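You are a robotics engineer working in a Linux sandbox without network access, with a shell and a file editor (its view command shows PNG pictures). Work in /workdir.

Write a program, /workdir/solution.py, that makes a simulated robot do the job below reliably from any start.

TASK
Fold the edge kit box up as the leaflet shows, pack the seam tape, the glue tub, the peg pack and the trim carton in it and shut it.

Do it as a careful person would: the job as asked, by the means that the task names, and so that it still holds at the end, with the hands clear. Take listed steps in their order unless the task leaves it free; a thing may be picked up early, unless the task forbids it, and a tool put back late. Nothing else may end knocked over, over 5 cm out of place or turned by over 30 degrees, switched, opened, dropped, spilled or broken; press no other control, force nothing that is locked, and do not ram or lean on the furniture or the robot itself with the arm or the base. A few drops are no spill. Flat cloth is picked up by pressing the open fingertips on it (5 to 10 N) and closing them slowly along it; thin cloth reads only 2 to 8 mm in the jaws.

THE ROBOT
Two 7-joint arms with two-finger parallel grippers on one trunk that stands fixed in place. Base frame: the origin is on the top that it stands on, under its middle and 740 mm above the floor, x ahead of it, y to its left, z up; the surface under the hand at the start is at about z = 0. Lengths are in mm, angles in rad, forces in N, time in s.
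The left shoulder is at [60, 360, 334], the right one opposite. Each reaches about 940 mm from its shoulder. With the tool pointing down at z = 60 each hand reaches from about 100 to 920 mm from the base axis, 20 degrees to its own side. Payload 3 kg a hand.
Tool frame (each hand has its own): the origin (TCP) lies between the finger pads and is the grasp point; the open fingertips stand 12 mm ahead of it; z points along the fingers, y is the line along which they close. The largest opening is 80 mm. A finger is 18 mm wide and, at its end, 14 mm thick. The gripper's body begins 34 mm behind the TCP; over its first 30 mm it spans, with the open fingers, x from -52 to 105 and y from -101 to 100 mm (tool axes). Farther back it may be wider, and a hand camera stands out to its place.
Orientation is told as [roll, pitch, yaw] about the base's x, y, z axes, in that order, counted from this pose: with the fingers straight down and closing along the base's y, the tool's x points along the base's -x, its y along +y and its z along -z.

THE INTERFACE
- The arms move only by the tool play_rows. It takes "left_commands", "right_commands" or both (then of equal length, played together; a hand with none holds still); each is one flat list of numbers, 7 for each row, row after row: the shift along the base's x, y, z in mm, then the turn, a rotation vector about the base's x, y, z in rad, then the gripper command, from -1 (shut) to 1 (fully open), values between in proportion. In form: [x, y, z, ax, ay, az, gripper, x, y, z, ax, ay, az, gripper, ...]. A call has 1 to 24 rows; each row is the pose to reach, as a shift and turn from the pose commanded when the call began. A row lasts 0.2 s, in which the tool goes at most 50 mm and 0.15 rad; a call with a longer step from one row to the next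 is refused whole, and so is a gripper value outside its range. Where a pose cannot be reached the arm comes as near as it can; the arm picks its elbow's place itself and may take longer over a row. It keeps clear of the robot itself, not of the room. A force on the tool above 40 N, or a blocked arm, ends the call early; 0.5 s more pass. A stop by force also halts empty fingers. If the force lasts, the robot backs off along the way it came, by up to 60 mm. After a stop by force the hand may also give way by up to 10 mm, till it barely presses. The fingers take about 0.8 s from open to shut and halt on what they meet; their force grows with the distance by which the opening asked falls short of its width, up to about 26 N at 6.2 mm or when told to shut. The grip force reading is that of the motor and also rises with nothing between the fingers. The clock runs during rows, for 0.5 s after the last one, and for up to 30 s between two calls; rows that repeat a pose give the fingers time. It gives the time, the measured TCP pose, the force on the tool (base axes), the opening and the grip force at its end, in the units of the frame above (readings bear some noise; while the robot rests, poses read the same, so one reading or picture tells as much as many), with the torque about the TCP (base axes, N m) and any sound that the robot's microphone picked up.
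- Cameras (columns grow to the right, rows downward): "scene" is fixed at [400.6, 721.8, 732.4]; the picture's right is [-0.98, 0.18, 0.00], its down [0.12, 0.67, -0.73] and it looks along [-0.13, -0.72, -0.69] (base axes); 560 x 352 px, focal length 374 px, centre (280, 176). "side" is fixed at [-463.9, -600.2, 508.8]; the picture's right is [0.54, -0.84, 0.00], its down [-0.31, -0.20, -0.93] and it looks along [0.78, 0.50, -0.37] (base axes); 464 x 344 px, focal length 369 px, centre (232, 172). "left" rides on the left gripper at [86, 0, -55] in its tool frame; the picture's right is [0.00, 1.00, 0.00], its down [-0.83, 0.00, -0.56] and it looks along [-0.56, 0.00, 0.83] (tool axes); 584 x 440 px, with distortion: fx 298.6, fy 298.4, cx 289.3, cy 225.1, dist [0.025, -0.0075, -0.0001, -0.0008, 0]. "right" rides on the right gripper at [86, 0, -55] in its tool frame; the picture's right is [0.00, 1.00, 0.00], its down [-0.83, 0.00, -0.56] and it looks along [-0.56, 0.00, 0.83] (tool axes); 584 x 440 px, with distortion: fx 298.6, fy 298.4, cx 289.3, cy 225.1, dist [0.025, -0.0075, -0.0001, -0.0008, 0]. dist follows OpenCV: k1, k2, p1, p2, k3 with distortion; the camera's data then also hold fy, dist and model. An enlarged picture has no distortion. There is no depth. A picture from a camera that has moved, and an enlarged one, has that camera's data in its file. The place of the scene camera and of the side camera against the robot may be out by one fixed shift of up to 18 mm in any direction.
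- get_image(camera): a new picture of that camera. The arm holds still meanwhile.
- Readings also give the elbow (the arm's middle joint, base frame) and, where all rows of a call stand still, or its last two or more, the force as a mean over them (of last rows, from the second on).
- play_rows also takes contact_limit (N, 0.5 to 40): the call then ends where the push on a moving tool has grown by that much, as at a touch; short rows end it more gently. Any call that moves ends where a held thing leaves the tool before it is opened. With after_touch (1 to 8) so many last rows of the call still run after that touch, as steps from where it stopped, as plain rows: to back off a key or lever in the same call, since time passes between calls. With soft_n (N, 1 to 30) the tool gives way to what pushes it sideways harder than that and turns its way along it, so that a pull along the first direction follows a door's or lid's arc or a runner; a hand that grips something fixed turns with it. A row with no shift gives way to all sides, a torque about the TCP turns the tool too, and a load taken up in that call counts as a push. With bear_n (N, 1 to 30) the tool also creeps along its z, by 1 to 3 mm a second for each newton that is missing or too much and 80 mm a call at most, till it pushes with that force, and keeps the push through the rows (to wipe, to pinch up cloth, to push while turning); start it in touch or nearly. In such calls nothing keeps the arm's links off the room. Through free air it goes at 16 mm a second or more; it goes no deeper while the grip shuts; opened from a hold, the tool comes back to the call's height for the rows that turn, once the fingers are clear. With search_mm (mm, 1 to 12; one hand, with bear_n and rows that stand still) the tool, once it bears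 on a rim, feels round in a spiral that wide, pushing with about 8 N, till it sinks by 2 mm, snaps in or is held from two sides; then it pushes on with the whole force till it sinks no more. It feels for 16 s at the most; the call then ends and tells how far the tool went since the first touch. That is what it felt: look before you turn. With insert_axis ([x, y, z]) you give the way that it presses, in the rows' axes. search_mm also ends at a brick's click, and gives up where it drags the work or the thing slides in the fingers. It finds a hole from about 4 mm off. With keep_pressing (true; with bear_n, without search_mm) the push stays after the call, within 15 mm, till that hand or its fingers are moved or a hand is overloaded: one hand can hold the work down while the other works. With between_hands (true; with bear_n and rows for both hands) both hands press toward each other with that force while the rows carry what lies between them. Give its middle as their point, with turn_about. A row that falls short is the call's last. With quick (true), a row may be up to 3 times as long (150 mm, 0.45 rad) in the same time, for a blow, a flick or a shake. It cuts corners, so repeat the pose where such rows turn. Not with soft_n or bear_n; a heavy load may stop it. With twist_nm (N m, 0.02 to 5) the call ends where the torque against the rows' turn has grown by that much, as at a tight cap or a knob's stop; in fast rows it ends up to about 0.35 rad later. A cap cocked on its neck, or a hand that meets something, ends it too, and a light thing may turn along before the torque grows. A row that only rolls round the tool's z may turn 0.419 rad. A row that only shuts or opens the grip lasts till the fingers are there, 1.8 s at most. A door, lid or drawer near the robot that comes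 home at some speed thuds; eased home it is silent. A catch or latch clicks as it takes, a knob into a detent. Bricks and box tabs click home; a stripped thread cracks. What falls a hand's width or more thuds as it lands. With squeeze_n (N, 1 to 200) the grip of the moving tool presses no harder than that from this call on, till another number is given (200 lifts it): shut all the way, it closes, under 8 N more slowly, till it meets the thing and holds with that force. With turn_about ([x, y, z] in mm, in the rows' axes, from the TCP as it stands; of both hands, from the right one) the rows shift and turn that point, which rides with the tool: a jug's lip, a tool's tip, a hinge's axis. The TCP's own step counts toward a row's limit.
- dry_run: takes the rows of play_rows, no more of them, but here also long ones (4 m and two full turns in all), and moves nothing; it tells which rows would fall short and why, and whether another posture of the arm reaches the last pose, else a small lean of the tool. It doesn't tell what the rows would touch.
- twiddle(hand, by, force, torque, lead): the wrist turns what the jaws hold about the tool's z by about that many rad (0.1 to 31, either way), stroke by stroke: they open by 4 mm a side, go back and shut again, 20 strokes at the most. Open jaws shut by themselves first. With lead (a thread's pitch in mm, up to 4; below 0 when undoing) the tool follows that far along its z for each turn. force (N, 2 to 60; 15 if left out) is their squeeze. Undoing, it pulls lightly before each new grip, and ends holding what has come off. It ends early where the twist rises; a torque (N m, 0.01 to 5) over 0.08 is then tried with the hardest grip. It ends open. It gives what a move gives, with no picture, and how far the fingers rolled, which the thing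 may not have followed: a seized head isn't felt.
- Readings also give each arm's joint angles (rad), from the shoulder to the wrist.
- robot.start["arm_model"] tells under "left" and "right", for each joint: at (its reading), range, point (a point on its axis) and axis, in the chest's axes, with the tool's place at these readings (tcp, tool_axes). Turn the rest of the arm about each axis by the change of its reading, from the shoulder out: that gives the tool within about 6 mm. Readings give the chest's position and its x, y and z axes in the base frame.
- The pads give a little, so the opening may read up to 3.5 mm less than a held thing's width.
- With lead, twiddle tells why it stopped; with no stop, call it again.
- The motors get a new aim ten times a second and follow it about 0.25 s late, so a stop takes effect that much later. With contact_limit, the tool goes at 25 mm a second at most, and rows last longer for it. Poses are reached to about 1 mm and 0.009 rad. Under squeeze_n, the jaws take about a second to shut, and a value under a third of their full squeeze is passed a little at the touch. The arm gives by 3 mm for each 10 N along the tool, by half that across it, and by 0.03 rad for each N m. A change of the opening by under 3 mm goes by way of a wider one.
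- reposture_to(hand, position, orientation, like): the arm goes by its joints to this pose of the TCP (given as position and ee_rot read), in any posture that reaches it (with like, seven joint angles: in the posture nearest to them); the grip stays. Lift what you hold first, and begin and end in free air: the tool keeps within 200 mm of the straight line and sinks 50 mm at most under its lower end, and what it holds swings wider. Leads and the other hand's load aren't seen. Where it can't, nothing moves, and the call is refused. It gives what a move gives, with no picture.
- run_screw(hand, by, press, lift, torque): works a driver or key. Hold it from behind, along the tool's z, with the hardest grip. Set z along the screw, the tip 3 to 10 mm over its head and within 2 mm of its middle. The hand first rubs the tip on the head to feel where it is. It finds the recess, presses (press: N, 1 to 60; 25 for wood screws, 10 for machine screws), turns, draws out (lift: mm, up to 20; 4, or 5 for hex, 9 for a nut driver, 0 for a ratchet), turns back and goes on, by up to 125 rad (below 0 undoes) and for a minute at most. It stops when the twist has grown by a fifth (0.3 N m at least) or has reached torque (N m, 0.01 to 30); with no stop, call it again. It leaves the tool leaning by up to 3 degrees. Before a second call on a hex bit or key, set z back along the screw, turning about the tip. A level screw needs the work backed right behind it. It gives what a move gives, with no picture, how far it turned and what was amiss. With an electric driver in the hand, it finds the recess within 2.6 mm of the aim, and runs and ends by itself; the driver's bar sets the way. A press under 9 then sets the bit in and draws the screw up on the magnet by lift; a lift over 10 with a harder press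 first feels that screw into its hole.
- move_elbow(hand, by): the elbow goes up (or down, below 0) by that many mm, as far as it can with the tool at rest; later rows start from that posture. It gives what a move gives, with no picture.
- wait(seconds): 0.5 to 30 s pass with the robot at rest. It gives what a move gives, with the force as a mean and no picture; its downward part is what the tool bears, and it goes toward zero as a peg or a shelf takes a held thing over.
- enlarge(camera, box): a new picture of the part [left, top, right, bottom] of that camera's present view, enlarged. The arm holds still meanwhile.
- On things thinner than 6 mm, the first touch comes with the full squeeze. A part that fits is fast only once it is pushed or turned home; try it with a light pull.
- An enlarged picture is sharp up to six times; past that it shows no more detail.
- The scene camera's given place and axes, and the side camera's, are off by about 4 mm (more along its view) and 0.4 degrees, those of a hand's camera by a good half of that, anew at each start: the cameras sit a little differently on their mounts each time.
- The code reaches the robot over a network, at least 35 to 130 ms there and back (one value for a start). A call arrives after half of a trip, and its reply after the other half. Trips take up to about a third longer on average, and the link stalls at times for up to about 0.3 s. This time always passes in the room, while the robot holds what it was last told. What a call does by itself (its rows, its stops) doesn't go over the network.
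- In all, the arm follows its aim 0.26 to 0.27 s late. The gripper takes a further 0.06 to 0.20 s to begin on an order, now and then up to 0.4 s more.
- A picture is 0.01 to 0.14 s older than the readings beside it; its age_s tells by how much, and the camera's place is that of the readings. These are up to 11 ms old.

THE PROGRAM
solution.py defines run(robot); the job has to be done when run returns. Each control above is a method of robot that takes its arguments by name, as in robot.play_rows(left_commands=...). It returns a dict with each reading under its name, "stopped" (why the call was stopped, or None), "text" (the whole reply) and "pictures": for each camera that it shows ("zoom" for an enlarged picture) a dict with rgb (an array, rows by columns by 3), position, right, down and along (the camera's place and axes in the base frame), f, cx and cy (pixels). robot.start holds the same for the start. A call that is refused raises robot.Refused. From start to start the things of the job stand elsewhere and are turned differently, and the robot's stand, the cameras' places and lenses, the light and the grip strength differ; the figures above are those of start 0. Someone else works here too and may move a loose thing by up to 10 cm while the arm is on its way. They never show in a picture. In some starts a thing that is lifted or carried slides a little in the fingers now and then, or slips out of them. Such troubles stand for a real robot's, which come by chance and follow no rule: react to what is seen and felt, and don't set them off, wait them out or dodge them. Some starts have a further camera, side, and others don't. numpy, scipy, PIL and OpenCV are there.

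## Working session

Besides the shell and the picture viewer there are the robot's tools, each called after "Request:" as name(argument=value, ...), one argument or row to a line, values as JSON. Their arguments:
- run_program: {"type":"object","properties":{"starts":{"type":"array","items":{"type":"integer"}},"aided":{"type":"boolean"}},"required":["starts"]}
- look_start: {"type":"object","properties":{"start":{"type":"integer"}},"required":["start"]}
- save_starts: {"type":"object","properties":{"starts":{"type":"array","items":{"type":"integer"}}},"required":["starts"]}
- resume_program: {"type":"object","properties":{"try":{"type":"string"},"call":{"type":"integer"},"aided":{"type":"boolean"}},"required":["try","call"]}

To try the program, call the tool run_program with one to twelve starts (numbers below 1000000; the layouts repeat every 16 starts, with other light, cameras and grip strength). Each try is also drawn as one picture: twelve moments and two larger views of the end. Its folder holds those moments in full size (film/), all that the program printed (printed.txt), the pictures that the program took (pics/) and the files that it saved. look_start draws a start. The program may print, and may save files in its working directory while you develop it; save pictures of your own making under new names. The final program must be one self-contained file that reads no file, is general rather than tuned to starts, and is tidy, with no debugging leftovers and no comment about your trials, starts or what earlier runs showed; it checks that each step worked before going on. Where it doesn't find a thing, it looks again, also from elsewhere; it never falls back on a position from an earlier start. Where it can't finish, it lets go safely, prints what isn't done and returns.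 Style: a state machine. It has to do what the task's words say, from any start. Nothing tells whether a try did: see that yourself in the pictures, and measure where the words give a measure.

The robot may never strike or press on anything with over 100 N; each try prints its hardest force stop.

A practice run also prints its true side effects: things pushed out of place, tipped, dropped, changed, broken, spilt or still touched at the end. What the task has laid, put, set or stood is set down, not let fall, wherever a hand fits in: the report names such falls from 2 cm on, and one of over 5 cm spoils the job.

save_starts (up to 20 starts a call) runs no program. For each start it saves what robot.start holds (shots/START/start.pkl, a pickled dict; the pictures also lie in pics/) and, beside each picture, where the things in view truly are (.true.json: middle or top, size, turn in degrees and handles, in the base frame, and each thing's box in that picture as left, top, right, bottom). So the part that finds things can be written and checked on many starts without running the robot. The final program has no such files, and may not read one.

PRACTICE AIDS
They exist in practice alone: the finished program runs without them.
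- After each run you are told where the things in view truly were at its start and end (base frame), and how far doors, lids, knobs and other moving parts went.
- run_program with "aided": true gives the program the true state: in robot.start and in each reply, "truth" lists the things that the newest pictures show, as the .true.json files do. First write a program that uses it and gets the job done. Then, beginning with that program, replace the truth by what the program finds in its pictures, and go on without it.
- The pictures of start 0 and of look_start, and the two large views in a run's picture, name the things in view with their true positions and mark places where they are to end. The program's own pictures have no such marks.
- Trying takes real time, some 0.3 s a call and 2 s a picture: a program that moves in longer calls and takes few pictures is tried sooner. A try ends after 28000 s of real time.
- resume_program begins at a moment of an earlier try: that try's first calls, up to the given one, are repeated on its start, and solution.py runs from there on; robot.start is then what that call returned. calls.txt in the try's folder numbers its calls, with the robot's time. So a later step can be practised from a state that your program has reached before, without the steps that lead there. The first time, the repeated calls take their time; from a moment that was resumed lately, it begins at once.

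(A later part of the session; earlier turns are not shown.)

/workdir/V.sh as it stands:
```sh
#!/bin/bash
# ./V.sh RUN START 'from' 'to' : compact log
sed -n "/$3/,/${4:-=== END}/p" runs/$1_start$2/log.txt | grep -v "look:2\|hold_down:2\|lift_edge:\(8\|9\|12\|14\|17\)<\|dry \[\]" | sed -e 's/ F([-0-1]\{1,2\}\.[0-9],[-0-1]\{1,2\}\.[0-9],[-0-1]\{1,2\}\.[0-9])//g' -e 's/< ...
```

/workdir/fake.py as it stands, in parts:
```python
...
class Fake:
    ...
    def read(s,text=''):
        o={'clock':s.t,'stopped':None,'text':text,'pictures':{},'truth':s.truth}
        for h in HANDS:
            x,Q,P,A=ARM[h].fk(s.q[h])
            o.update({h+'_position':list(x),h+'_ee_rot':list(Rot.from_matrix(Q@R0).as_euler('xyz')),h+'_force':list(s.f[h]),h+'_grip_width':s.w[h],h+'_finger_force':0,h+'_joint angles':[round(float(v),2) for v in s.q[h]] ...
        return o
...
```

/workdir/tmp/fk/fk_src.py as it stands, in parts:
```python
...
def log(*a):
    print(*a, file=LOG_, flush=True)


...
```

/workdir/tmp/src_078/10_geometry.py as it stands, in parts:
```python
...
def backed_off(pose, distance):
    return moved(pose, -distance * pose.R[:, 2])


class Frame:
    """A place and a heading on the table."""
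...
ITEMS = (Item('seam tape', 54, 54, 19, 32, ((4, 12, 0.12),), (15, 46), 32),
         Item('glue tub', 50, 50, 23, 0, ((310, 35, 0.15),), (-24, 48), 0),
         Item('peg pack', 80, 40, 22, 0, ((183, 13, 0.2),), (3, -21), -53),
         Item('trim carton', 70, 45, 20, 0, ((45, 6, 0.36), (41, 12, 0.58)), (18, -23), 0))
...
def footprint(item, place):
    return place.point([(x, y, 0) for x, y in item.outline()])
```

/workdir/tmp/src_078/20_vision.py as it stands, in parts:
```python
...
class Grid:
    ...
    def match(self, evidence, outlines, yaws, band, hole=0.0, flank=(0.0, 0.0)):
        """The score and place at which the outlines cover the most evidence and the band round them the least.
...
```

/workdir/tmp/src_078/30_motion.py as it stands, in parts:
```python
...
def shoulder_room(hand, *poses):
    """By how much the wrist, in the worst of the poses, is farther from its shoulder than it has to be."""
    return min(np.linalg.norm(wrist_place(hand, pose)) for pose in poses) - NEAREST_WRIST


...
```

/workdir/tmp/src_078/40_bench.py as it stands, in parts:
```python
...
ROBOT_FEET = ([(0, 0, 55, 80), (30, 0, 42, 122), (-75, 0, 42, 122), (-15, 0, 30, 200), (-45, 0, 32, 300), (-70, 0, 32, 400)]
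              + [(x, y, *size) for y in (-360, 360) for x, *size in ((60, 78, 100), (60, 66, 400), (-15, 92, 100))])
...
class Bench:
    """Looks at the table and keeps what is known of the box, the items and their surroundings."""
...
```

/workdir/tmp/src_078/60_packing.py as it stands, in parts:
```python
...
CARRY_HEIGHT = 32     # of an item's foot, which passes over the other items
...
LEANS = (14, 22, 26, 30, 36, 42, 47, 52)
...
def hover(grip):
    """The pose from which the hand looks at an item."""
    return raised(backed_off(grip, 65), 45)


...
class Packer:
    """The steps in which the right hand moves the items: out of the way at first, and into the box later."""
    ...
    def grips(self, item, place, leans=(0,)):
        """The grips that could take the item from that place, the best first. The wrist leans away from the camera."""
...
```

```bash
cd /workdir && cat > tmp/moves.py <<'E'
import re,glob,sys,math
for f in sorted(glob.glob('/workdir/runs/0[67]*/log.txt')):
    L=open(f).read().splitlines(); last={}; held=False; n=0; out=[]; lifts=0; slips=0
    for l in L:
        m=re.match(r'\s+SPOT (\w+ \w+) ([\d.]+) \(([-\d.]+),([-\d.]+),([-\d.]+)\).*err\(([-\d.]+),([-\d.]+)\)',l)
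        if 'grasp:5' in l: lifts+=1
        if 'held thing left' in l and l.startswith('***'): slips+=1
        if 'convey' in l: last={}
        if m:
            p=(float(m[3])-float(m[6]),float(m[4])-float(m[7]))
            if m[1] in last and math.dist(p,last[m[1]])>25: out.append(f'{m[1][:4]} #{lifts} ({last[m[1]][0]:.0f},{last[m[1]][1]:.0f})->({p[0]:.0f},{p[1]:.0f}) d{math.dist(p,last[m[1]]):.0f}')
            last[m[1]]=p
    if (out or slips) and f.split('/')[3][:3]>='068': print(f.split('/')[3],'lifts',lifts,'slips',slips,*out)
E
python3 tmp/moves.py
```

```text
068_start0 lifts 0 slips 1
068_start2 lifts 0 slips 0 trim #0 (329,-204)->(246,-230) d87
068_start8 lifts 0 slips 0 seam #0 (357,-264)->(376,-182) d84
069_start10 lifts 11 slips 1
069_start13 lifts 7 slips 0 seam #2 (357,-331)->(372,-272) d61
069_start2 lifts 6 slips 1
069_start3 lifts 12 slips 3
069_start4 lifts 12 slips 0 trim #4 (110,-186)->(119,-241) d56
069_start8 lifts 9 slips 0 glue #5 (98,-51)->(156,-132) d100
069_start9 lifts 11 slips 0 peg  #2 (301,-153)->(243,-93) d83
070_start21 lifts 7 slips 1
070_start24 lifts 8 slips 0 peg  #3 (253,-116)->(279,-67) d55
070_start31 lifts 7 slips 1 glue #5 (260,-336)->(318,-296) d70
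071_start21 lifts 11 slips 1
071_start26 lifts 12 slips 1
071_start27 lifts 10 slips 0 trim #2 (433,-158)->(382,-155) d51
071_start28 lifts 11 slips 1
071_start29 lifts 13 slips 2
071_start31 lifts 10 slips 1
075_start212 lifts 11 slips 0 seam #8 (339,-18)->(371,-26) d33 peg  #10 (316,-82)->(262,-72) d55
075_start215 lifts 5 slips 1
075_start216 lifts 8 slips 1
075_start218 lifts 8 slips 0 peg  #3 (342,-233)->(424,-255) d85
075_start219 lifts 12 slips 0 seam #7 (338,-17)->(371,-22) d33
075_start220 lifts 6 slips 0 peg  #3 (296,-269)->(385,-225) d99
078_start208 lifts 6 slips 3 glue #1 (266,-281)->(219,-256) d53
078_start209 lifts 6 slips 0 seam #3 (339,-16)->(374,-20) d35 peg  #5 (318,-80)->(264,-72) d55
078_start210 lifts 13 slips 0 glue #6 (280,-139)->(208,-174) d80 seam #10 (339,-14)->(373,-21) d35 peg  #12 (317,-77)->(264,-68) d54
078_start211 lifts 5 slips 0 peg  #5 (88,-177)->(129,-225) d63
078_start212 lifts 11 slips 0 seam #8 (339,-17)->(371,-26) d33 peg  #10 (316,-81)->(263,-72) d54
078_start214 lifts 8 slips 0 seam #4 (339,-14)->(370,-23) d32 peg  #7 (314,-81)->(263,-72) d52
078_start215 lifts 11 slips 3 seam #7 (340,-18)->(372,-20) d32 peg  #9 (316,-81)->(263,-72) d54
078_start216 lifts 12 slips 0 seam #9 (339,-14)->(373,-18) d34 peg  #11 (318,-77)->(264,-68) d55
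078_start218 lifts 11 slips 0 seam #8 (338,-19)->(371,-26) d34 peg  #10 (315,-83)->(263,-73) d53
078_start220 lifts 12 slips 1 seam #7 (337,-16)->(372,-19) d35 peg  #11 (317,-79)->(263,-70) d55
078_start222 lifts 11 slips 1 seam #7 (338,-19)->(372,-23) d34 peg  #9 (317,-82)->(264,-74) d54
078_start223 lifts 11 slips 0 seam #1 (213,-56)->(292,-67) d80 seam #8 (341,-15)->(375,-21) d35 peg  #10 (318,-80)->(265,-71) d54
```

```bash
cd /workdir && cat src/20_vision.py
```

```text
# ---------------------------------------------------------------- vision

TABLE_COLOUR = (207, 11, 0.15)   # hue, its spread and the least saturation
CARD_COLOUR = (35, 16, 0.24)


def sample(image, uv, outside=0.0):
    """Bilinear look-up at the pixel places uv, an array of rows by columns by 2."""
    uv = (uv - 0.5).astype(np.float32)
    return cv2.remap(image, uv[..., 0], uv[..., 1], cv2.INTER_LINEAR, borderValue=(outside,) * 3)


def colour_cast(picture):
    """Red, green and blue in proportion, as a hand camera shows its own open fingers, which are grey."""
    rgb, f = np.ascontiguousarray(picture['rgb']), picture['f']
    patches = [cv2.getRectSubPix(rgb, (20, 20), (picture['cx'] + x * f, picture['cy'] + 0.55 * f)) for x in (-0.7, 0.7)]
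    pixels = np.reshape(patches, (-1, 3)) + 1.0
    return np.median(pixels / pixels[:, 1:2], 0)


class View:
    """A hand camera's picture. `seat` is that camera's mounting error: a shift in mm, then a turn in degrees."""

    def __init__(self, picture, seat, cast):
        self.seat = seat
        self.origin = np.array(picture['position'], float)
        self.axes = Rotation.from_matrix([picture[k] for k in ('right', 'down', 'along')]).as_matrix()
        self.focal = np.array([picture['f'], picture.get('fy', picture['f'])])
        self.centre = np.array([picture['cx'], picture['cy']])
        self.dist = picture.get('dist', np.zeros(5))
        rgb = cv2.GaussianBlur(np.float32(picture['rgb'] / cast), (0, 0), 0.7)
        self.hsv = cv2.cvtColor(rgb / 255, cv2.COLOR_RGB2HSV)
        self.warmth = rgb[..., 0] - rgb[..., 2]
        self.tint = self.warmth / (rgb.sum(2) + 30)
        self.table, self.card = self.coloured(TABLE_COLOUR), self.coloured(CARD_COLOUR)

    def coloured(self, *colours):
        hue, saturation, value = cv2.split(self.hsv)
        masks = [(np.abs(wrap(hue - middle)) < spread) & (saturation > least) for middle, spread, least in colours]
        return np.float32(np.any(masks, 0) & (value > 0.07))

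    def evidence(self, item, boxed=False):
        """1 where the picture has the item's colour, -1 where it has that of something else, otherwise 0.

        In the box, what is bright and pale is an item's glare, and what is dark is the walls' shadow.
        """
        own, (_, saturation, value) = self.coloured(*item.colours), cv2.split(self.hsv)
        others = [self.coloured(*other.colours) for other in ITEMS if other != item]
        if boxed:
            own = own * (value > 0.16) + (value > 0.55) * (saturation < 0.3) * (1 - self.card)
            others += [self.card, value < 0.16]
        else:
            others += [self.table] + [self.card] * (abs(item.colours[0][0] - CARD_COLOUR[0]) > CARD_COLOUR[1])
        return np.where(own > 0, 1, -np.max(others, 0)).astype(np.float32)

    def project(self, points):
        q = ((points - self.origin) @ self.axes.T - self.seat[:3]) @ turn(self.seat[3:], 1.0)
        x, y = (np.clip(q[..., k] / np.maximum(q[..., 2], 1.0), -1.6, 1.6) for k in (0, 1))
        k1, k2, p1, p2, k3 = self.dist
        r2 = x * x + y * y
        gain = 1 + r2 * (k1 + r2 * (k2 + r2 * k3))
        bent = (x * gain + 2 * p1 * x * y + p2 * (r2 + 2 * x * x), y * gain + p1 * (r2 + 2 * y * y) + 2 * p2 * x * y)
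        return np.stack(bent, -1) * self.focal + self.centre

    def silhouette(self, bodies, zoom=1):
        """The mask of convex bodies, each given by its corners."""
        mask = np.zeros(np.multiply(self.table.shape, zoom), np.uint8)
        pixels = np.int32((self.project(np.vstack(bodies)) * zoom - 0.5) * 16)
        for corners in np.split(pixels, np.cumsum([len(body) for body in bodies])[:-1]):
            cv2.fillConvexPoly(mask, cv2.convexHull(corners), 1, shift=4)
        return mask

    def edges(self, box, folds, reach):
        """Seek the card's edge against the table within `reach` pixels of the box's expected outline.

        Gives the rim samples at which it is found, the normals there and the places found, and all rim samples
        at which it should show.
        """
        points, ways = rims(box, folds)
        uv = self.project(points)
        along = self.project(points + ways) - uv
        normal = along[:, ::-1] * (1, -1) / (np.linalg.norm(along, axis=1, keepdims=True) + 1e-9)
        mask = self.silhouette(plates(box, folds), zoom=4)
        steps = np.array([-4, -2, -0.5, 0.5, 2, 4])
        covered = sample(mask, 4 * (uv[:, None] + steps[:, None] * normal[:, None]), 1) > 0
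        ahead = ~covered[:, 3:].any(1) & covered[:, :3].all(1)
        behind = ~covered[:, :3].any(1) & covered[:, 3:].all(1)
        normal[behind] *= -1
        index = np.flatnonzero(ahead | behind)
        if not len(index):
            return index, normal[index], uv[index], index
        uv, normal = uv[index], normal[index]
        steps = np.arange(-reach - 3, reach + 3.1, 0.5)
        line = uv[:, None] + steps[:, None] * normal[:, None]
        warmth, tint = sample(self.warmth, line), sample(self.tint, line)
        table, card = sample(self.table, line), sample(self.card, line)
        drop = (warmth[:, 4:-8] - warmth[:, 8:-4]) * (card[:, :-12] > 0.5) * (tint[:, 12:] < -0.02)
        best, row = drop.argmax(1), np.arange(len(index))
        window = warmth[row[:, None], best[:, None] + np.arange(2, 11)]
        share = (window - window[:, -1:]) / np.maximum(window[:, :1] - window[:, -1:], 1e-3)
        offset = steps[best + 2] + 0.5 * np.clip(share, 0, 1).sum(1) - 0.25
        found = drop[row, best] > 8
        in_sight = (table + card)[:, [2 * reach, 2 * reach + 12]].min(1) > 0.5
        return index[found], normal[found], (uv + offset[:, None] * normal)[found], index[found | in_sight]


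class Grid:
    """A level grid onto which pictures are laid, and in which outlines are sought."""

    def __init__(self, low, high, cell):
        self.low, self.cell = np.array(low, float), cell
        self.shape = tuple(np.round((high - self.low) / cell).astype(int) + 1)

    def places(self, height=0.0):
        return np.dstack([np.stack(np.indices(self.shape), -1) * self.cell + self.low, np.full(self.shape, height)])

    def layers(self, views, pick, height=0.0):
        places = self.places(height)
        return np.array([sample(pick(view), view.project(places)) for view in views])

    def at(self, layer, point):
        return layer[tuple(np.clip(np.round((point[:2] - self.low) / self.cell), 0, np.subtract(self.shape, 1)).astype(int))]

    def draw(self, *outlines):
        mask = np.zeros(self.shape, np.uint8)
        for outline in outlines:
            cells = (np.asarray(outline)[:, :2] - self.low) / self.cell
            cv2.fillConvexPoly(mask, cv2.convexHull(np.int32(np.round(cells[:, ::-1] * 16))), 1, shift=4)
        return mask

    def distances(self, mask):
        return cv2.distanceTransform(1 - mask, cv2.DIST_L2, 5) * self.cell

    def grow(self, mask, margin):
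        return np.uint8(self.distances(mask) <= margin)

    def match(self, evidence, outlines, yaws, band, hole=0.0, flank=(0.0, 0.0)):
        """The score and place at which the outlines cover the most evidence and the band round them the least.

        A round hole in the middle and the strip that a shift by `flank` sweeps count for neither.
        """
        outlines = [np.asarray(outline)[:, :2] for outline in outlines]
        half = np.linalg.norm(np.vstack(outlines), axis=1).max() + band + np.linalg.norm(flank)
        half = np.full(2, math.ceil(half / self.cell) * self.cell)
        stamp, best = Grid(-half, half, self.cell), (-np.inf, None)
        for yaw in yaws:
            turned = [outline @ turn_z(yaw)[:2, :2].T for outline in outlines]
            shape = stamp.draw(*turned)
            top = shape & (np.linalg.norm(stamp.places(), axis=2) >= hole / 2)
            ring = stamp.grow(shape, band) & 1 - stamp.draw(*(np.vstack([corners, corners + flank]) for corners in turned))
            score = cv2.filter2D(evidence, -1, np.float32(top / top.sum() - ring / ring.sum()),
                                 borderType=cv2.BORDER_CONSTANT)
            if score.max() > best[0]:
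                peak = np.unravel_index(score.argmax(), score.shape)
                best = (float(score.max()), Frame(*(self.low + np.multiply(peak, self.cell)), yaw))
        return best


TABLE = Grid((-120, -860), (720, 660), 4.0)
Fit = namedtuple('Fit', 'box folds matched share')


def search_item(views, item, card):
    """How well the item shows anywhere on the table, and its rough place. `card` is the mask of the box."""
    layers = TABLE.layers(views, lambda view: view.evidence(item), item.height)
    evidence = layers.sum(0) / (np.abs(layers).sum(0) + 0.3) - np.float32(card) / 2
    return TABLE.match(evidence, [item.outline()], [0] if item.round else range(-90, 90, 10), 12, item.hole)


def fit_item(view, item, near, foot=0.0):
    """How well the item shows about the given place, standing at the height `foot`, and its exact place."""
    grid = Grid(near.o[:2] - 100, near.o[:2] + 100, 1.0)
    evidence = grid.layers([view], lambda view: view.evidence(item, foot == CARD), foot + item.height)[0]
    evidence += 0.3 * (1 - np.abs(evidence))
    flank = (view.origin - near.o)[:2] * item.height / (view.origin[2] - foot)
    score, place = grid.match(evidence, [item.outline()], [0] if item.round else range(-90, 90, 6), 6, item.hole, flank)
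    if not item.round:
        score, place = grid.match(evidence, [item.outline()], place.yaw + np.arange(-4, 5), 6, item.hole, flank)
    return score, place


def held_offset(view, item, place, foot):
    """How far along x of that place the item sits that the hand holds with its foot at the given height."""
    def cover(offset):
        outline = footprint(item, place.child(offset, 0))
        body = np.vstack([outline - height * DOWN for height in (foot, foot + item.height)])
        return cv2.sumElems(evidence * view.silhouette([body]))[0]

    evidence = view.evidence(item)
    evidence += 0.3 * (1 - np.abs(evidence))
    return max(range(-25, 26), key=cover)


def bare_table(views, box, folds):
    """The mask of the table that is seen bare or lies under the box."""
    seen = np.uint8(TABLE.layers(views, lambda view: view.table).max(0) > 0.5)
    return seen | TABLE.grow(TABLE.draw(*plates(box, folds)), 12)


def search_leaflet(bare):
    """The place of the leaflet, a tall tent that stands on the table and faces the robot."""
    return TABLE.match(1 - 2 * np.float32(bare), [LEAFLET], range(-24, 25, 3), 30)[1]


def search_box(views, folds):
    """The rough place at which the box's footprint best covers the card that is seen."""
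    evidence = np.clip(TABLE.layers(views, lambda view: view.card - 2 * view.table).sum(0), -1, 1)
    return TABLE.match(evidence, plates(BASE, folds), range(-90, 91, 5), 24)[1]


def align_box(views, box, folds, free=()):
    """Move the box and its free folds, in ever smaller steps, till it covers the most card: cover, place, folds."""
    evidence = [view.card - view.table for view in views]

    def cover(x):
        bodies = plates(Frame(*x[:3]), {**folds, **dict(zip(free, x[3:]))})
        return sum(cv2.sumElems(layer * view.silhouette(bodies))[0] for view, layer in zip(views, evidence))

    x = np.array([*box.o[:2], box.yaw] + [folds.get(name, 0.0) for name in free])
    best = cover(x)
    for size in (12, 12, 6, 6, 3):
        for step in np.diag([size, size, size / 3] + [size / 2] * len(free)):
            for signed in (step, -step):
                for _ in range(5):
                    score = cover(x + signed)
                    if score < best + 10:
                        break
                    x, best = x + signed, score
    return best, Frame(*x[:3]), {**folds, **dict(zip(free, x[3:]))}


def fit_box(views, box, folds, free=(), seats=(), reaches=(10, 6, 4, 3, 3)):
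    """Fit the box's place, the free fold angles and the given camera seats to the card's outline."""
    def unpack(x):
        for k, seat in enumerate(seats):
            seat[:] = x[3 + len(free) + 6 * k:][:6]
        return Frame(*x[:3]), {**folds, **dict(zip(free, x[3:]))}

    def misses(x, seen):
        points = rims(*unpack(x))[0]
        return np.concatenate([((view.project(points[index]) - uv) * normal).sum(1)
                               for view, (index, normal, uv, _) in zip(views, seen)])

    prior = np.array([*box.o[:2], box.yaw] + [folds.get(name, 0.0) for name in free] + [0.0] * 6 * len(seats))
    spread = np.array([30, 30, 10] + [3] * len(free) + [1.5, 1.5, 3, 0.15, 0.15, 0.15] * len(seats))
    x = prior.copy()
    for reach in reaches:
        seen = [view.edges(*unpack(x), reach) for view in views]
        miss = misses(x, seen)
        slope = np.stack([(misses(x + step, seen) - miss) / 0.05 for step in 0.05 * np.eye(len(x))], 1)
        change = np.zeros(len(x))
        for scale in np.geomspace(reach, reach / 4, 5):
            weighted = slope.T / (1 + ((miss + slope @ change) / scale) ** 2)
            change = -np.linalg.solve(weighted @ slope + np.diag(spread ** -2.0),
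                                      weighted @ miss + (x - prior) / spread ** 2)
        x += change
    matched = int((np.abs(misses(x, seen)) < 1.5).sum())
    return Fit(*unpack(x), matched, matched / max(1, sum(len(s[3]) for s in seen)))
```

```bash
cd /workdir && cat RL.sh; for s in 210 216 220 209; do echo "## $s"; W=175 ./RL.sh 078 $s | head -22; done
```

```text
#!/bin/bash
# ./RL.sh RUN START : the roll, compactly
grep -E "lift_edge:22|roll_front:2[0-9]|roll_front:3|lock_front|TROUBLE" runs/$1_start$2/log.txt | sed -E -e 's/ L\([^)]*\)( F\([^)]*\))? w0\.[0-9]//' -e 's/<[a-z_]*:[0-9]*//' -e 's/ t[0-9]+ / /' -e 's/ q[lr]\([^)]*\)//g' -e 's/^[0-9]+ [a-z_]*//' -e 's/ \([0-9.]+,[-0-9.]+,[-0-9.]+\)//' | cut -c1-${W:-130}
## 210
*** TROUBLE in clear the table: the glue tub is not between the fingers
:22   R(-145.0,-11.1,10.0) F(-10.2,-1.4,-2.5) w53.9 | LS=12
:22   R(-138.4,-10.8,26.8) F(-8.3,-2.1,1.5) w53.3 | LS=34
:22   R(144.3,-9.2,10.9) F(9.3,-0.8,-2.1) w53.4 | RS=14
:22   R(136.5,-9.0,28.3) F(9.0,-0.6,1.2) w53.8 | RS=37
:9   R(-7.2,-204.9,6.1) F(0.1,0.2,1.3) w80.0 | 
:10   R(-6.5,-202.4,1.1) F(0.5,0.8,-0.5) w80.0 | 
:10   R(-7.5,-203.4,1.4) w80.0 | 
:10   R(-6.8,-202.5,2.3) F(0.7,-0.1,1.3) w80.0 | 
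:11   R(-6.1,-198.6,1.8) F(-0.5,-1.4,0.6) w80.0 |  touch
:13   R(-6.3,-197.9,2.2) F(1.3,-6.5,-0.2) w79.9 | 
:15   R(-6.3,-195.7,5.2) F(-0.4,-8.3,0.1) w80.0 | IW=1 WT=2 FW=2
:18   R(-5.7,-197.3,5.2) F(1.6,-9.1,0.6) w80.0 | 
:22   R(-5.8,-196.4,12.9) F(2.5,-6.2,0.0) w80.0 | IW=3 WT=4 FW=5
:22   R(-5.4,-191.6,32.5) F(0.5,-3.7,-0.8) w80.0 | IW=7 WT=8 FW=12
:22   R(-5.8,-184.4,50.6) F(-0.4,0.0,-1.1) w80.0 | IW=9 WT=10 FW=20
:24   R(8.6,-140.7,84.5) w80.0 | IW=-1 WT=26 FW=8
:24   R(48.1,-98.6,57.2) w80.0 | 
:24   R(53.3,-99.2,54.7) w80.0 | 
:26   R(55.3,-69.6,59.8) F(-2.5,-7.9,6.8) w50.2 | FW=-0 IW=7 WT=46
:26   R(54.3,-71.6,24.7) w32.2 | FW=6 WT=27 IW=1
:28   | 
## 216
:22   R(-145.0,-9.8,9.6) F(-8.7,0.1,-2.6) w54.1 | LS=12
:22   R(-138.5,-9.4,26.2) F(-8.2,-2.0,0.1) w53.8 | LS=34
:22   R(144.5,-11.1,11.4) F(10.3,-0.8,-1.4) w54.0 | RS=13
:22   R(137.5,-11.3,28.4) F(8.7,-1.5,0.4) w54.0 | RS=35
:9   R(-8.8,-203.8,6.1) F(0.7,-1.5,0.6) w80.2 | 
:10   R(-5.8,-203.5,2.9) F(-0.2,-0.7,0.8) w80.2 | 
:10   R(-6.6,-201.8,1.9) w80.2 | 
:10   R(-6.8,-203.8,0.9) F(-0.0,1.0,1.4) w80.2 | 
:11   R(-6.8,-203.8,0.7) F(0.8,-1.1,0.3) w80.2 |  touch
:13   R(-6.2,-199.8,0.7) F(-0.8,-2.6,3.5) w80.2 | 
:15   R(-6.1,-195.9,3.6) F(-0.0,-6.9,0.2) w80.1 | WT=1 FW=3
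:18   R(-6.4,-197.2,4.0) F(0.3,-7.0,0.8) w80.2 | 
:22   R(-6.3,-196.4,11.3) F(0.4,-7.7,0.5) w80.2 | IW=3 WT=3 FW=4
:22   R(-6.2,-191.9,31.4) F(1.4,-3.5,-0.8) w80.2 | IW=7 WT=8 FW=11
:22   R(-6.4,-184.9,48.9) F(-0.8,-1.6,-0.5) w80.1 | IW=9 WT=10 FW=20
:24   R(6.8,-140.7,84.9) w80.2 | WT=-1 IW=-0 FW=3
:24   R(46.8,-99.7,57.3) w80.2 | 
:24   R(51.8,-100.1,54.9) w80.2 | 
:26   R(53.9,-65.8,57.2) w49.7 | 
:26   R(54.2,-70.3,25.4) w31.9 | RS=86
:28   | 
:29   R(54.0,-74.6,10.5) w27.8 | 
## 220
:22   R(-145.0,-8.5,10.1) F(-11.2,-1.0,-2.3) w53.7 | LS=13
:22   R(-138.2,-8.2,27.0) F(-9.3,-1.6,0.6) w53.4 | LS=35
:22   R(144.4,-10.4,10.0) F(10.0,-0.9,-2.3) w53.6 | RS=13
:22   R(136.9,-9.8,27.8) F(8.8,-1.3,0.9) w53.3 | RS=36
:9   R(-6.2,-202.4,7.3) w79.6 | 
:10   R(-6.2,-201.4,2.0) w79.6 | 
:10   R(-7.5,-201.3,0.8) w79.6 | 
:10   R(-6.2,-201.3,2.0) w79.6 | 
:11   R(-7.0,-198.8,2.0) F(0.1,-1.4,-0.2) w79.6 |  touch
:13   R(-6.7,-198.4,2.2) F(0.9,-5.9,-0.2) w79.5 | 
:15   R(-6.2,-195.9,5.2) F(0.4,-7.8,-0.7) w79.9 | IW=1 WT=2 FW=2
:18   R(-6.0,-196.9,5.2) F(-0.2,-7.3,0.9) w79.8 | 
:22   R(-6.2,-196.8,12.1) F(1.0,-5.0,0.8) w79.8 | IW=3 WT=3 FW=5
:22   R(-5.9,-191.5,32.5) F(1.8,-4.5,0.6) w79.9 | IW=7 WT=8 FW=12
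:22   R(-6.1,-184.1,49.9) F(-0.6,-1.5,-1.0) w79.8 | IW=9 WT=10 FW=20
:24   R(7.7,-141.2,86.4) w79.8 | WT=-1 IW=-0 FW=3
:24   R(47.5,-98.2,57.9) F(1.0,-0.1,0.6) w79.8 | 
:24   R(53.4,-98.2,55.4) w79.8 | 
:26   R(54.3,-63.9,57.8) F(0.1,-0.5,1.0) w49.7 | RFE=85
:26   R(54.4,-68.7,25.2) w31.9 | RFE=83 RS=85
:28   | 
:29   R(53.8,-72.7,10.9) F(0.9,0.9,0.4) w26.6 | 
## 209
:22   R(-144.9,-11.6,9.7) F(-9.0,-0.7,-2.6) w53.9 | LS=12
:22   R(-138.3,-11.5,27.1) F(-8.8,-2.6,0.0) w53.5 | LS=34
:22   R(144.9,-10.1,11.1) F(9.4,-0.7,-3.3) w53.8 | RS=14
:22   R(136.8,-10.1,28.6) F(8.7,-0.6,0.7) w53.6 | RS=37
:9   R(-7.6,-203.9,6.4) w79.8 | 
:10   R(-6.3,-203.0,0.5) F(-0.8,0.7,3.4) w79.8 | 
:10   R(-7.5,-202.2,1.9) F(-0.7,1.1,-0.4) w79.8 | 
:10   R(-7.4,-202.3,1.9) w79.8 | 
:11   R(-7.8,-198.6,1.6) w79.8 |  touch
:13   R(-7.8,-197.9,1.3) F(0.0,-6.6,0.5) w79.9 | 
:15   R(-7.5,-195.9,4.7) F(-1.5,-7.1,0.0) w79.9 | WT=1 FW=3
:18   R(-7.3,-197.2,4.4) F(0.5,-6.8,0.2) w79.9 | 
:22   R(-7.3,-196.4,11.4) F(0.5,-6.5,1.2) w79.9 | IW=3 WT=3 FW=5
:22   R(-7.0,-191.7,31.4) F(1.4,-3.4,0.4) w79.8 | IW=7 WT=8 FW=11
:22   R(-7.8,-184.6,49.7) F(0.7,-0.6,-0.7) w79.8 | IW=9 WT=10 FW=20
:24   R(7.8,-141.0,86.3) F(2.0,-2.0,0.7) w79.8 | IW=12 WT=65 FW=36
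:24   R(47.7,-98.3,57.6) F(-0.7,-0.7,3.5) w79.7 | RFE=87 WT=76 IW=8 FW=75 LS=83 RS=84 LFE=87
:24   R(52.9,-99.5,55.8) F(1.0,-1.1,1.2) w79.8 | 
:26   R(53.9,-66.3,58.3) F(-0.0,-2.2,0.7) w50.2 | RFE=91 IW=5 WT=61 FW=86 LFE=91
:26   R(54.9,-70.3,25.9) F(0.2,1.5,4.0) w32.7 | RFE=90 IW=44 WT=98 FW=88 LS=90 RS=90 LFE=90
:28   R(54.7,-68.8,25.5) F(-0.6,1.7,3.4) w32.7 | IW=43
:29   R(55.0,-70.0,11.0) F(1.2,-0.6,3.5) w27.6 | IW=59
```

```bash
cd /workdir && W=175 ./V.sh 078 210 '=== roll and lock' '=== turn in the back' | sed -n '20,75p' | cut -c1-170
```

```text
282 roll_front:28   L(-48,89,17) w0.0 |  (271,-15,27)
283 roll_front:29   R(55,-74,9) w27.6 |  (271,-15,27)
284 lock_front:3   R(54,-78,9) w2.7 | RFE=90 (269,-12,27)
*** TROUBLE in roll and lock the front wall: the inner wall does not close up to the front wall
285 let_go:9   R(54,-78,9) w22.6 | RFE=82 (269,-12,27)
286 let_go:14   L(-49,86,58) w0.0 ql(1.27,0.15,-0.01,3.02,0.14,-0.29,-1.55) |  (269,-12,27)
287 let_go:14   R(54,-78,51) w22.6 ql(1.27,0.15,-0.01,3.02,0.14,-0.29,-1.55) |  (269,-12,27)
288 let_go:15   L(-50,80,107) w0.0 R(53,-78,109) w22.6 |  (270,-12,27)
289 let_go:15   L(120,142,248) w79.9 R(-36,-158,248) w80.1 |  (270,-12,27)
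290 let_go:15 reposture_to  L(119,144,248) w79.9 |  (270,-12,27)
291 let_go:15 reposture_to  R(-36,-158,247) w80.1 |  (270,-12,27)
  FIT ok 0.2s (269,-12,27) n371 0.94 err(-0,-0,-0) LS=87/86 RS=87/86 LFE=81/82 RFE=81/82 FW=9/6 WT=14/27 IW=10/1 RBE=-16/-18 LBE=-16/-13
=== roll and lock the front wall | call 293 real 820
294 roll_front:17   L(-34,51,74) w0.0 R(-7,-202,69) w80.1 |  (270,-12,27)
296 hold_down:3   L(-34,51,6) w0.0 |  (269,-12,27) touch
297 hold_down:5   L(-34,51,3) F(2,1,18) w0.0 |  (269,-12,27)
299 lift_edge:10   L(-34,51,3) F(2,2,23) w0.0 R(-6,-203,1) w80.1 |  (269,-12,27)
300 lift_edge:10   L(-34,51,3) F(3,2,24) w0.0 R(-7,-202,1) w80.1 |  (269,-12,27)
301 lift_edge:10   L(-34,51,3) F(2,2,24) w0.0 R(-6,-202,1) w80.1 |  (269,-12,27)
302 lift_edge:11   L(-34,51,3) F(1,2,24) w0.0 R(-6,-191,2) w80.1 |  (269,-12,27) touch
303 lift_edge:13   L(-34,51,3) F(2,2,23) w0.0 R(-6,-188,2) F(-0,-3,2) w80.1 | IW=3 WT=36 FW=1 (269,-12,27)
304 lift_edge:15   L(-34,51,3) F(2,2,23) w0.0 R(-5,-180,7) F(0,-3,2) w80.1 | IW=5 WT=42 FW=5 (269,-12,27)
305 lift_edge:18   L(-35,51,3) F(1,1,23) w0.0 R(-4,-180,8) F(0,-3,3) w80.1 | IW=7 WT=49 FW=2 (269,-12,27)
306 lift_edge:22   L(-35,51,3) F(1,1,24) w0.0 R(-4,-176,14) w80.1 | FW=7 (269,-12,27)
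307 lift_edge:22   L(-34,51,3) F(2,1,24) w0.0 R(-5,-167,33) w80.1 | IW=5 WT=41 FW=20 (269,-12,27)
308 lift_edge:22   L(-35,51,3) F(1,1,22) w0.0 R(-5,-159,51) w80.1 | WT=44 FW=23 (269,-12,27)
309 roll_front:24   L(-35,51,3) F(-0,1,23) w0.0 R(10,-115,85) F(0,-1,2) w80.1 | IW=9 WT=57 FW=63 LS=84 RFE=85 LFE=85 RS=84 (269,-12,27)
310 roll_front:24   L(-35,51,3) F(0,1,23) w0.0 R(48,-72,56) w80.1 | RFE=97 WT=64 IW=11 FW=91 LS=85 LFE=97 (269,-12,27)
311 roll_front:24   L(-35,51,3) F(1,1,23) w0.0 R(53,-73,55) F(-1,-2,2) w80.0 |  (269,-12,27)
312 roll_front:26   L(-35,51,3) F(0,0,23) w0.0 R(53,-69,56) w50.2 | RFE=92 WT=57 IW=5 FW=89 LFE=92 (269,-12,27)
313 roll_front:26   L(-35,51,3) F(1,1,23) w0.0 R(54,-65,57) w50.0 | RFE=94 FW=91 LFE=94 (269,-12,27)
314 roll_front:26   L(-35,51,3) F(0,0,24) w0.0 R(55,-68,25) F(-0,2,2) w32.7 | RFE=90 IW=43 WT=97 FW=88 LS=90 RS=90 LFE=90 (269,-12,27)
315 roll_front:28   L(-49,93,17) w0.0 R(55,-68,24) F(-0,1,3) w32.7 |  (269,-13,27)
316 roll_front:29   R(55,-70,10) F(-1,-1,5) w26.9 | IW=60 (269,-15,27)
317 lock_front:3   R(55,-78,11) F(-0,-0,5) w8.6 | FW=90 IW=109 WT=71 RS=88 LS=88 (265,-7,27)
318 lock_front:10   R(56,-78,5) F(-5,-1,25) w9.3 | IW=93 WT=87 (265,-7,27) heard: click, click
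319 lock_front:14   R(56,-78,6) w28.5 | IW=91 (265,-7,27)
320 lock_front:15   R(56,-79,57) w28.5 |  (265,-7,27)
321 lock_front:16   R(56,-79,57) w0.2 |  (265,-7,27)
322 lock_front:17   R(30,-75,60) w0.2 |  (265,-7,27)
323 lock_front:18   R(30,-76,52) w0.2 |  (265,-7,27) touch
324 lock_front:20   R(30,-76,52) F(-3,-1,9) w0.2 |  (265,-7,27)
325 lock_front:20   R(30,-76,52) F(-6,-0,19) w0.2 | WT=89 IW=90 (265,-7,27)
326 lock_front:20   R(30,-75,51) F(-7,-0,26) w0.2 | WT=90 IW=89 (265,-7,27)
327 lock_front:23   R(30,-135,75) w0.2 |  (266,-8,27)
328 lock_front:24   R(30,-135,107) w0.2 |  (266,-8,27)
329 lock_front:24   R(-34,-164,248) w80.0 |  (266,-8,27)
330 lock_front:24 reposture_to  R(-35,-164,248) w80.0 |  (266,-8,27)
  FIT ok 0.1s (266,-9,27) n353 0.99 err(0,-1,-0) RBE=-16/-18 LBE=-16/-13
=== turn in the back ears | call 335 real 936
```

```bash
cd /workdir && cat > tmp/cov.py <<'E'
"""map of the places from which some grip with true room takes the item"""
import sys; sys.path.insert(0,'/workdir')
src=''.join(open(f).read() for f in sorted(__import__('glob').glob('/workdir/src/[1-7]*.py')))
exec(src)
class A: pass
b=Bench.__new__(Bench); b.leaflet=Frame(2000,0,0); b.wall=700; b.places={}
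p=Packer(None,b)
def best(item,place):
    gs=p.grips(item,place) or p.grips(item,place,LEANS)
    r=[shoulder_room('right',g,backed_off(g,CARRY_HEIGHT),hover(g)) for g in gs]
    return max(r,default=None)
xs=range(-60,261,20); ys=range(-20,-341,-20)
for item,yaws in((ITEMS[0],[0]),(ITEMS[2],[0,45,90,135])):
    rows=[[] for y in ys]
    for yaw in yaws:
        for k,y in enumerate(ys):
            s=''
            for x in xs:
                pl=Frame(x,y,yaw); fp=footprint(item,pl)
                if min(np.linalg.norm(fp[:,:2]-c,axis=1).min()-r for *c,r,h in ROBOT_FEET if h<150)<8 or min(np.linalg.norm(pl.o[:2]-c)-r for *c,r,h in ROBOT_FEET if h<150)<25: s+=' '; continue
                r=best(item,pl); s+='X' if r is None else '.' if r>=18 else 'o' if r>=8 else '-'
            rows[k].append(s)
    print(item.name,yaws,'x from -60 by 20')
    for y,r in zip(ys,rows): print(f'{y:5d}',' | '.join(r))
E
time python3 tmp/cov.py
```

```text
seam tape [0] x from -60 by 20
  -20          ........
  -40         .........
  -60        ..o.......
  -80 .     ......o....
 -100 .--XXo........o..
 -120 ...o.o.........o.
 -140 .................
 -160 .................
 -180 .................
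 -200 .................
 -220 .................
 -240 .    ............
 -260          ........
 -280           .......
 -300            ......
 -320             .....
 -340             .....
peg pack [0, 45, 90, 135] x from -60 by 20
  -20          ........ |          ........ |         XXXX..... |           .......
  -40          ........ |         ......... |         XXXX..... |          ........
  -60         .o....... |        X......... |         XXX...... |         -o.......
  -80 X XXX ......o.... |       XXX...o.... |        X....o.... |        X....o....
 -100 XXXXX.........o.. | .o  XXXXX.....o.. | .X X oo.......o.. | XXX  --o......o..
 -120 XXXXX..........o. | .-XXXXXXX......o. | .o-oo..........o. | XXX--..........o.
 -140 .XXX............. | -XXXXXX-......... | .oo-............. | -X-X-o...........
 -160 ................. | ----ooo.......... | .o-o............. | ...oooo..........
 -180 ...--............ | oo............... | .ooo............. | ....oo-oo........
 -200 .XXXXXX.......... | ................. | ..oo............. | .....o---........
 -220 .XXXXXXX......... | ..   ............ | .oo-............. | .  ...oX-........
 -240 XXXXXXXX......... |          ........ |          ........ |         XXoX.....
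 -260           ....... |           ....... |            ...... |          XXX.....
 -280             ..... |            ...... |            ...... |           XX.....
 -300             ..... |             ..... |             ..... |            X.....
 -320              .... |              .... |             ..... |             .....
 -340              .... |              .... |             XX... |              ....<string>:352: RuntimeWarning: overflow encountered in multiply

real	0m22.420s
user	0m22.454s
sys	0m0.060s
```

View /workdir/runs/078_start211/film/11_276s.png

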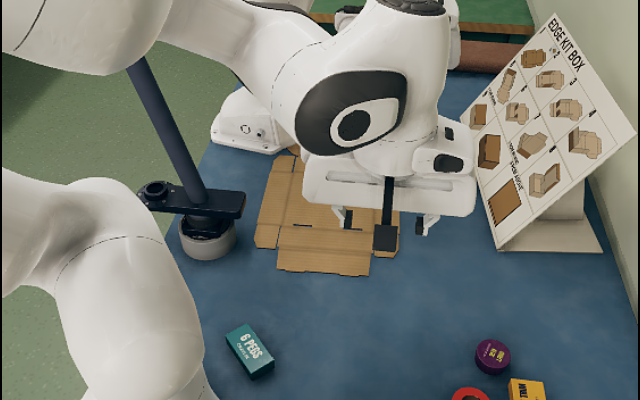

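```bash
cd /workdir && grep -n "def drag" -A28 runs/062_start2/solution.py 2>/dev/null | head -50; ls -d runs/062*; for d in runs/062_*; do grep -h -E "drag:" -A1 $d/log.txt | sed -e 's/<[a-z_]*:[0-9]*//' -e 's/ t[0-9]* / /' | cut -c1-150 | head -9; done | head -60
```

```text
1272:    def drag_goal(self, item):
1273-        """The nearest spot to which the way along the table is free and at which the item is easy to grip."""
1274-        origin, others = self.bench.places[item], self.others(item)
1275-        spots, walls = self.open_spots(item, TABLE.grow(others, 25)), others | self.fixtures()
1276-        walls &= 1 - TABLE.grow(TABLE.draw(footprint(item, origin)), 4)
1277-        for x, y, _ in spots[np.argsort(np.linalg.norm(spots - origin.o, axis=1))][:3000:2]:
1278-            place = Frame(x, y, origin.yaw)
1279-            swept = TABLE.draw(np.vstack([footprint(item, origin), footprint(item, place)]))
1280-            if not (swept & walls).any() and self.grips(item, place):
1281-                return place
1282-        return None
1283-
1284-    def is_parked(self, item):
1285-        place = self.bench.places[item]
1286-        return not in_work_area(item, place, 14) and bool(self.grips(item, place))
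1287-
1288-    def approach(self, pose):
1289-        """The way to where the hand looks at the item before it goes down to that pose."""
1290-        hover = backed_off(pose, HOVER)
1291-        gate = raised(moved(hover, (np.clip(hover.p[0], 240, LANE) - hover.p[0], 0, 0)), 60)
1292-        return route('right', self.arms.aim['right'], kept_off('right', gate, 15)) + [hover]
1293-
1294-    def first_reachable(self, poses, shift):
1295-        """The first of the poses to which the hand can go, and then on by that shift."""
1296-        for pose in poses[:30]:
1297-            path = self.approach(pose) + [raised(pose, 10), pose, moved(pose, shift)]
1298-            if min(map(self.bench.clearance, self.arms.rows('right', path, 40, 15))) > 0 and self.arms.reaches('right', path):
1299-                return pose
1300-        return None
--
1382:    def drag(self, item, press, goal):
1383-        """Draw the item along the table under the fingertips."""
1384-        arms = self.arms
1385-        press = item_press(item, self.come_over(item, press), press.R)
1386-        arms.move('right', backed_off(raised(press, 8), 15), raised(press, 8), step=25)
1387-        if not arms.move('right', raised(press, -5), contact_limit=2, step=2):
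1388-            raise Trouble(f'the fingers find no {item.name} to press on')
1389-        arms.bear('right', 4, 3)
1390-        arms.shift('right', goal.o - self.bench.places[item].o, step=10, bear_n=4, insert_axis=DOWN.tolist())
1391-        self.leave(item, goal, item_press(item, goal, press.R))
1392-        arms.home(['right'])
1393-
1394-    def get_at(self, items):
1395-        """Take up one of the items or, if none can be gripped where it lies, draw one to a better place."""
1396-        places = self.bench.places
1397-        self.arms.travel(left=ASIDE['left'])
1398-        for item in items:
1399-            grip = self.first_reachable(self.grips(item, places[item]), -CARRY_HEIGHT * DOWN)
1400-            if grip:
1401-                return self.take(item, grip)
runs/062_start0
runs/062_start1
runs/062_start10
runs/062_start11
runs/062_start2
runs/062_start3
runs/062_start4
runs/062_start5
runs/062_start6
runs/062_start8
32 come_over:1   R(231.6,-177.5,121.9) w28.2 |  
  SPOT seam tape 1.67 (191.0,-189.0,0.0) moved(-1.0,-1.0) err(0.0,0.0) 0 z[0.0, 19.0] tilt0 pic [(33, 'right')]
34 drag:4   R(183.4,-191.4,31.2) w28.2 |  
35 drag:5   R(183.4,-191.0,23.2) F(-0.5,-0.7,1.4) w28.2 |   touch
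36 drag:7   R(183.5,-191.0,23.0) F(-0.5,-0.1,3.4) w28.2 |  
37 drag:8   R(297.0,-169.8,23.2) F(-0.9,0.5,3.7) w28.2 |  
38 leave:3   R(295.9,-170.1,132.0) F(0.1,1.0,0.8) w28.2 |  
  SPOT seam tape 1.84 (297.0,-170.0,0.0) moved(-7.0,-2.0) err(0.0,-1.0) 0 z[0.0, 19.0] tilt0 pic [(39, 'right')]
40 leave:5   R(296.5,-170.4,201.9) w28.2 |  
17 come_over:1   R(272.3,-514.2,126.6) w28.2 |  
  SPOT seam tape 1.78 (248.0,-512.0,0.0) moved(0.0,-4.0) err(0.0,-1.0) 0 z[0.0, 19.0] tilt0 pic [(18, 'right')]
19 drag:4   R(239.9,-510.1,29.5) w28.2 |  
20 drag:5   R(240.0,-509.8,16.6) F(-0.8,0.7,0.7) w28.2 |  
*** TROUBLE in clear the table: the fingers find no seam tape to press on
--
42 come_over:1   R(214.7,-532.3,115.6) w28.3 |  
  SPOT seam tape 1.73 (166.0,-503.0,0.0) moved(-2.0,1.0) err(0.0,1.0) 0 z[0.0, 19.0] tilt0 pic [(43, 'right')]
44 drag:4   R(159.2,-499.6,31.5) w28.3 |  
32 come_over:1   R(43.8,-101.5,128.2) F(-0.4,-0.7,-1.0) w28.0 |  
  SPOT seam tape 1.87 (42.0,-122.0,0.0) moved(-2.0,-2.0) err(-1.0,-1.0) 0 z[0.0, 19.0] tilt0 pic [(33, 'right')]
34 drag:4   R(42.7,-129.7,28.5) w28.0 |  
35 drag:5   R(41.9,-129.8,21.3) w28.0 |   STOP stopped in row 6 (right hand): the force on the tool passed its limit at 40 N (the readings are from af
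*** TROUBLE in clear the table: stopped in row 6 (right hand): the force on the tool passed its limit at 40 N (the readings are from after the stop); 
--
57 come_over:1   R(43.6,-100.5,127.6) w27.9 |  
  SPOT seam tape 1.87 (42.0,-122.0,0.0) moved(-2.0,-2.0) err(-1.0,-1.0) 0 z[0.0, 19.0] tilt0 pic [(58, 'right')]
59 drag:4   R(42.5,-128.8,29.2) w27.9 qr(-0.34,-0.15,2.17,3.01,0.60,0.34,-0.34) |  
60 come_over:1   R(265.5,-243.6,122.6) w14.3 |  
  SPOT glue tub 1.66 (222.0,-271.0,0.0) moved(-2.0,-3.0) err(1.0,0.0) 0 z[0.0, 23.0] tilt0 pic [(61, 'right')]
62 drag:4   R(215.2,-273.7,35.3) F(0.7,0.6,1.0) w14.3 qr(-0.28,0.07,0.75,3.01,-0.13,0.61,0.08) |  
63 drag:5   R(215.0,-274.4,27.7) w14.3 |   touch
64 drag:7   R(215.3,-274.4,27.6) F(-1.3,0.1,5.0) w14.3 |  
65 drag:8   R(322.0,-207.4,27.5) F(-0.4,-0.6,5.1) w14.3 |  
66 leave:3   R(320.9,-208.3,136.2) F(-0.8,1.5,0.8) w14.3 |  
  SPOT glue tub 1.69 (323.0,-207.0,0.0) moved(-5.0,-3.0) err(0.0,0.0) 0 z[0.0, 23.0] tilt0 pic [(67, 'right')]
68 leave:5   R(321.0,-208.1,206.5) w14.3 |  
46 come_over:1   R(99.6,-140.2,115.2) w14.2 |  
  SPOT glue tub 1.65 (83.0,-199.0,0.0) moved(-1.0,1.0) err(-1.0,-1.0) 0 z[0.0, 23.0] tilt0 pic [(47, 'right')]
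48 drag:4   R(81.4,-205.6,36.9) w14.2 |  
49 drag:5   R(81.2,-205.6,28.7) F(-0.6,0.4,0.8) w14.2 |   touch
50 drag:7   R(81.1,-205.7,28.5) F(0.1,-0.1,4.1) w14.1 |  
51 drag:8   R(277.9,-147.4,28.5) F(-1.6,-1.0,5.0) w14.3 |  
52 leave:3   R(278.6,-145.6,137.9) w14.2 |  
  SPOT glue tub 1.58 (270.0,-143.0,0.0) moved(-10.0,-3.0) err(-1.0,0.0) 0 z[0.0, 23.0] tilt0 pic [(53, 'right')]
54 leave:5   R(278.7,-145.6,207.0) F(0.7,1.2,0.5) w14.2 |  
46 come_over:1   R(207.8,-122.9,133.3) w13.9 |  
  SPOT glue tub 1.64 (192.0,-133.0,0.0) moved(0.0,-1.0) err(-1.0,-1.0) 0 z[0.0, 23.0] tilt0 pic [(47, 'right')]
48 drag:4   R(185.6,-137.2,33.2) F(0.6,1.1,0.6) w13.9 |  
49 drag:5   R(184.3,-136.6,25.4) F(-1.1,-0.8,0.8) w13.9 |   touch
50 drag:7   R(185.2,-136.6,25.3) F(-1.0,0.1,3.4) w13.9 |  
51 drag:8   R(244.9,-119.8,25.3) F(-2.0,-0.5,4.4) w13.9 |  
52 leave:3   R(244.7,-119.5,133.9) w13.9 |  
  SPOT glue tub 1.68 (253.0,-116.0,0.0) moved(1.0,0.0) err(0.0,-1.0) 0 z[0.0, 23.0] tilt0 pic [(53, 'right')]
54 leave:5   R(244.5,-120.1,203.7) w13.9 |  
45 come_over:1   R(282.0,-192.8,131.0) w13.8 |  
  SPOT peg pack 1.85 (264.0,-192.0,-54.0) moved(0.0,0.0) err(0.0,0.0) 0 z[0.0, 22.0] tilt0 pic [(46, 'right')]
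47 drag:4   R(256.1,-191.9,31.9) w13.8 |  
48 drag:5   R(255.9,-192.9,24.2) w13.7 |   touch
49 drag:7   R(255.9,-192.9,24.2) F(-1.3,-0.9,6.9) w13.8 |  
50 drag:8   R(295.8,-168.7,24.4) F(-1.4,-0.8,5.2) w13.7 |  
```

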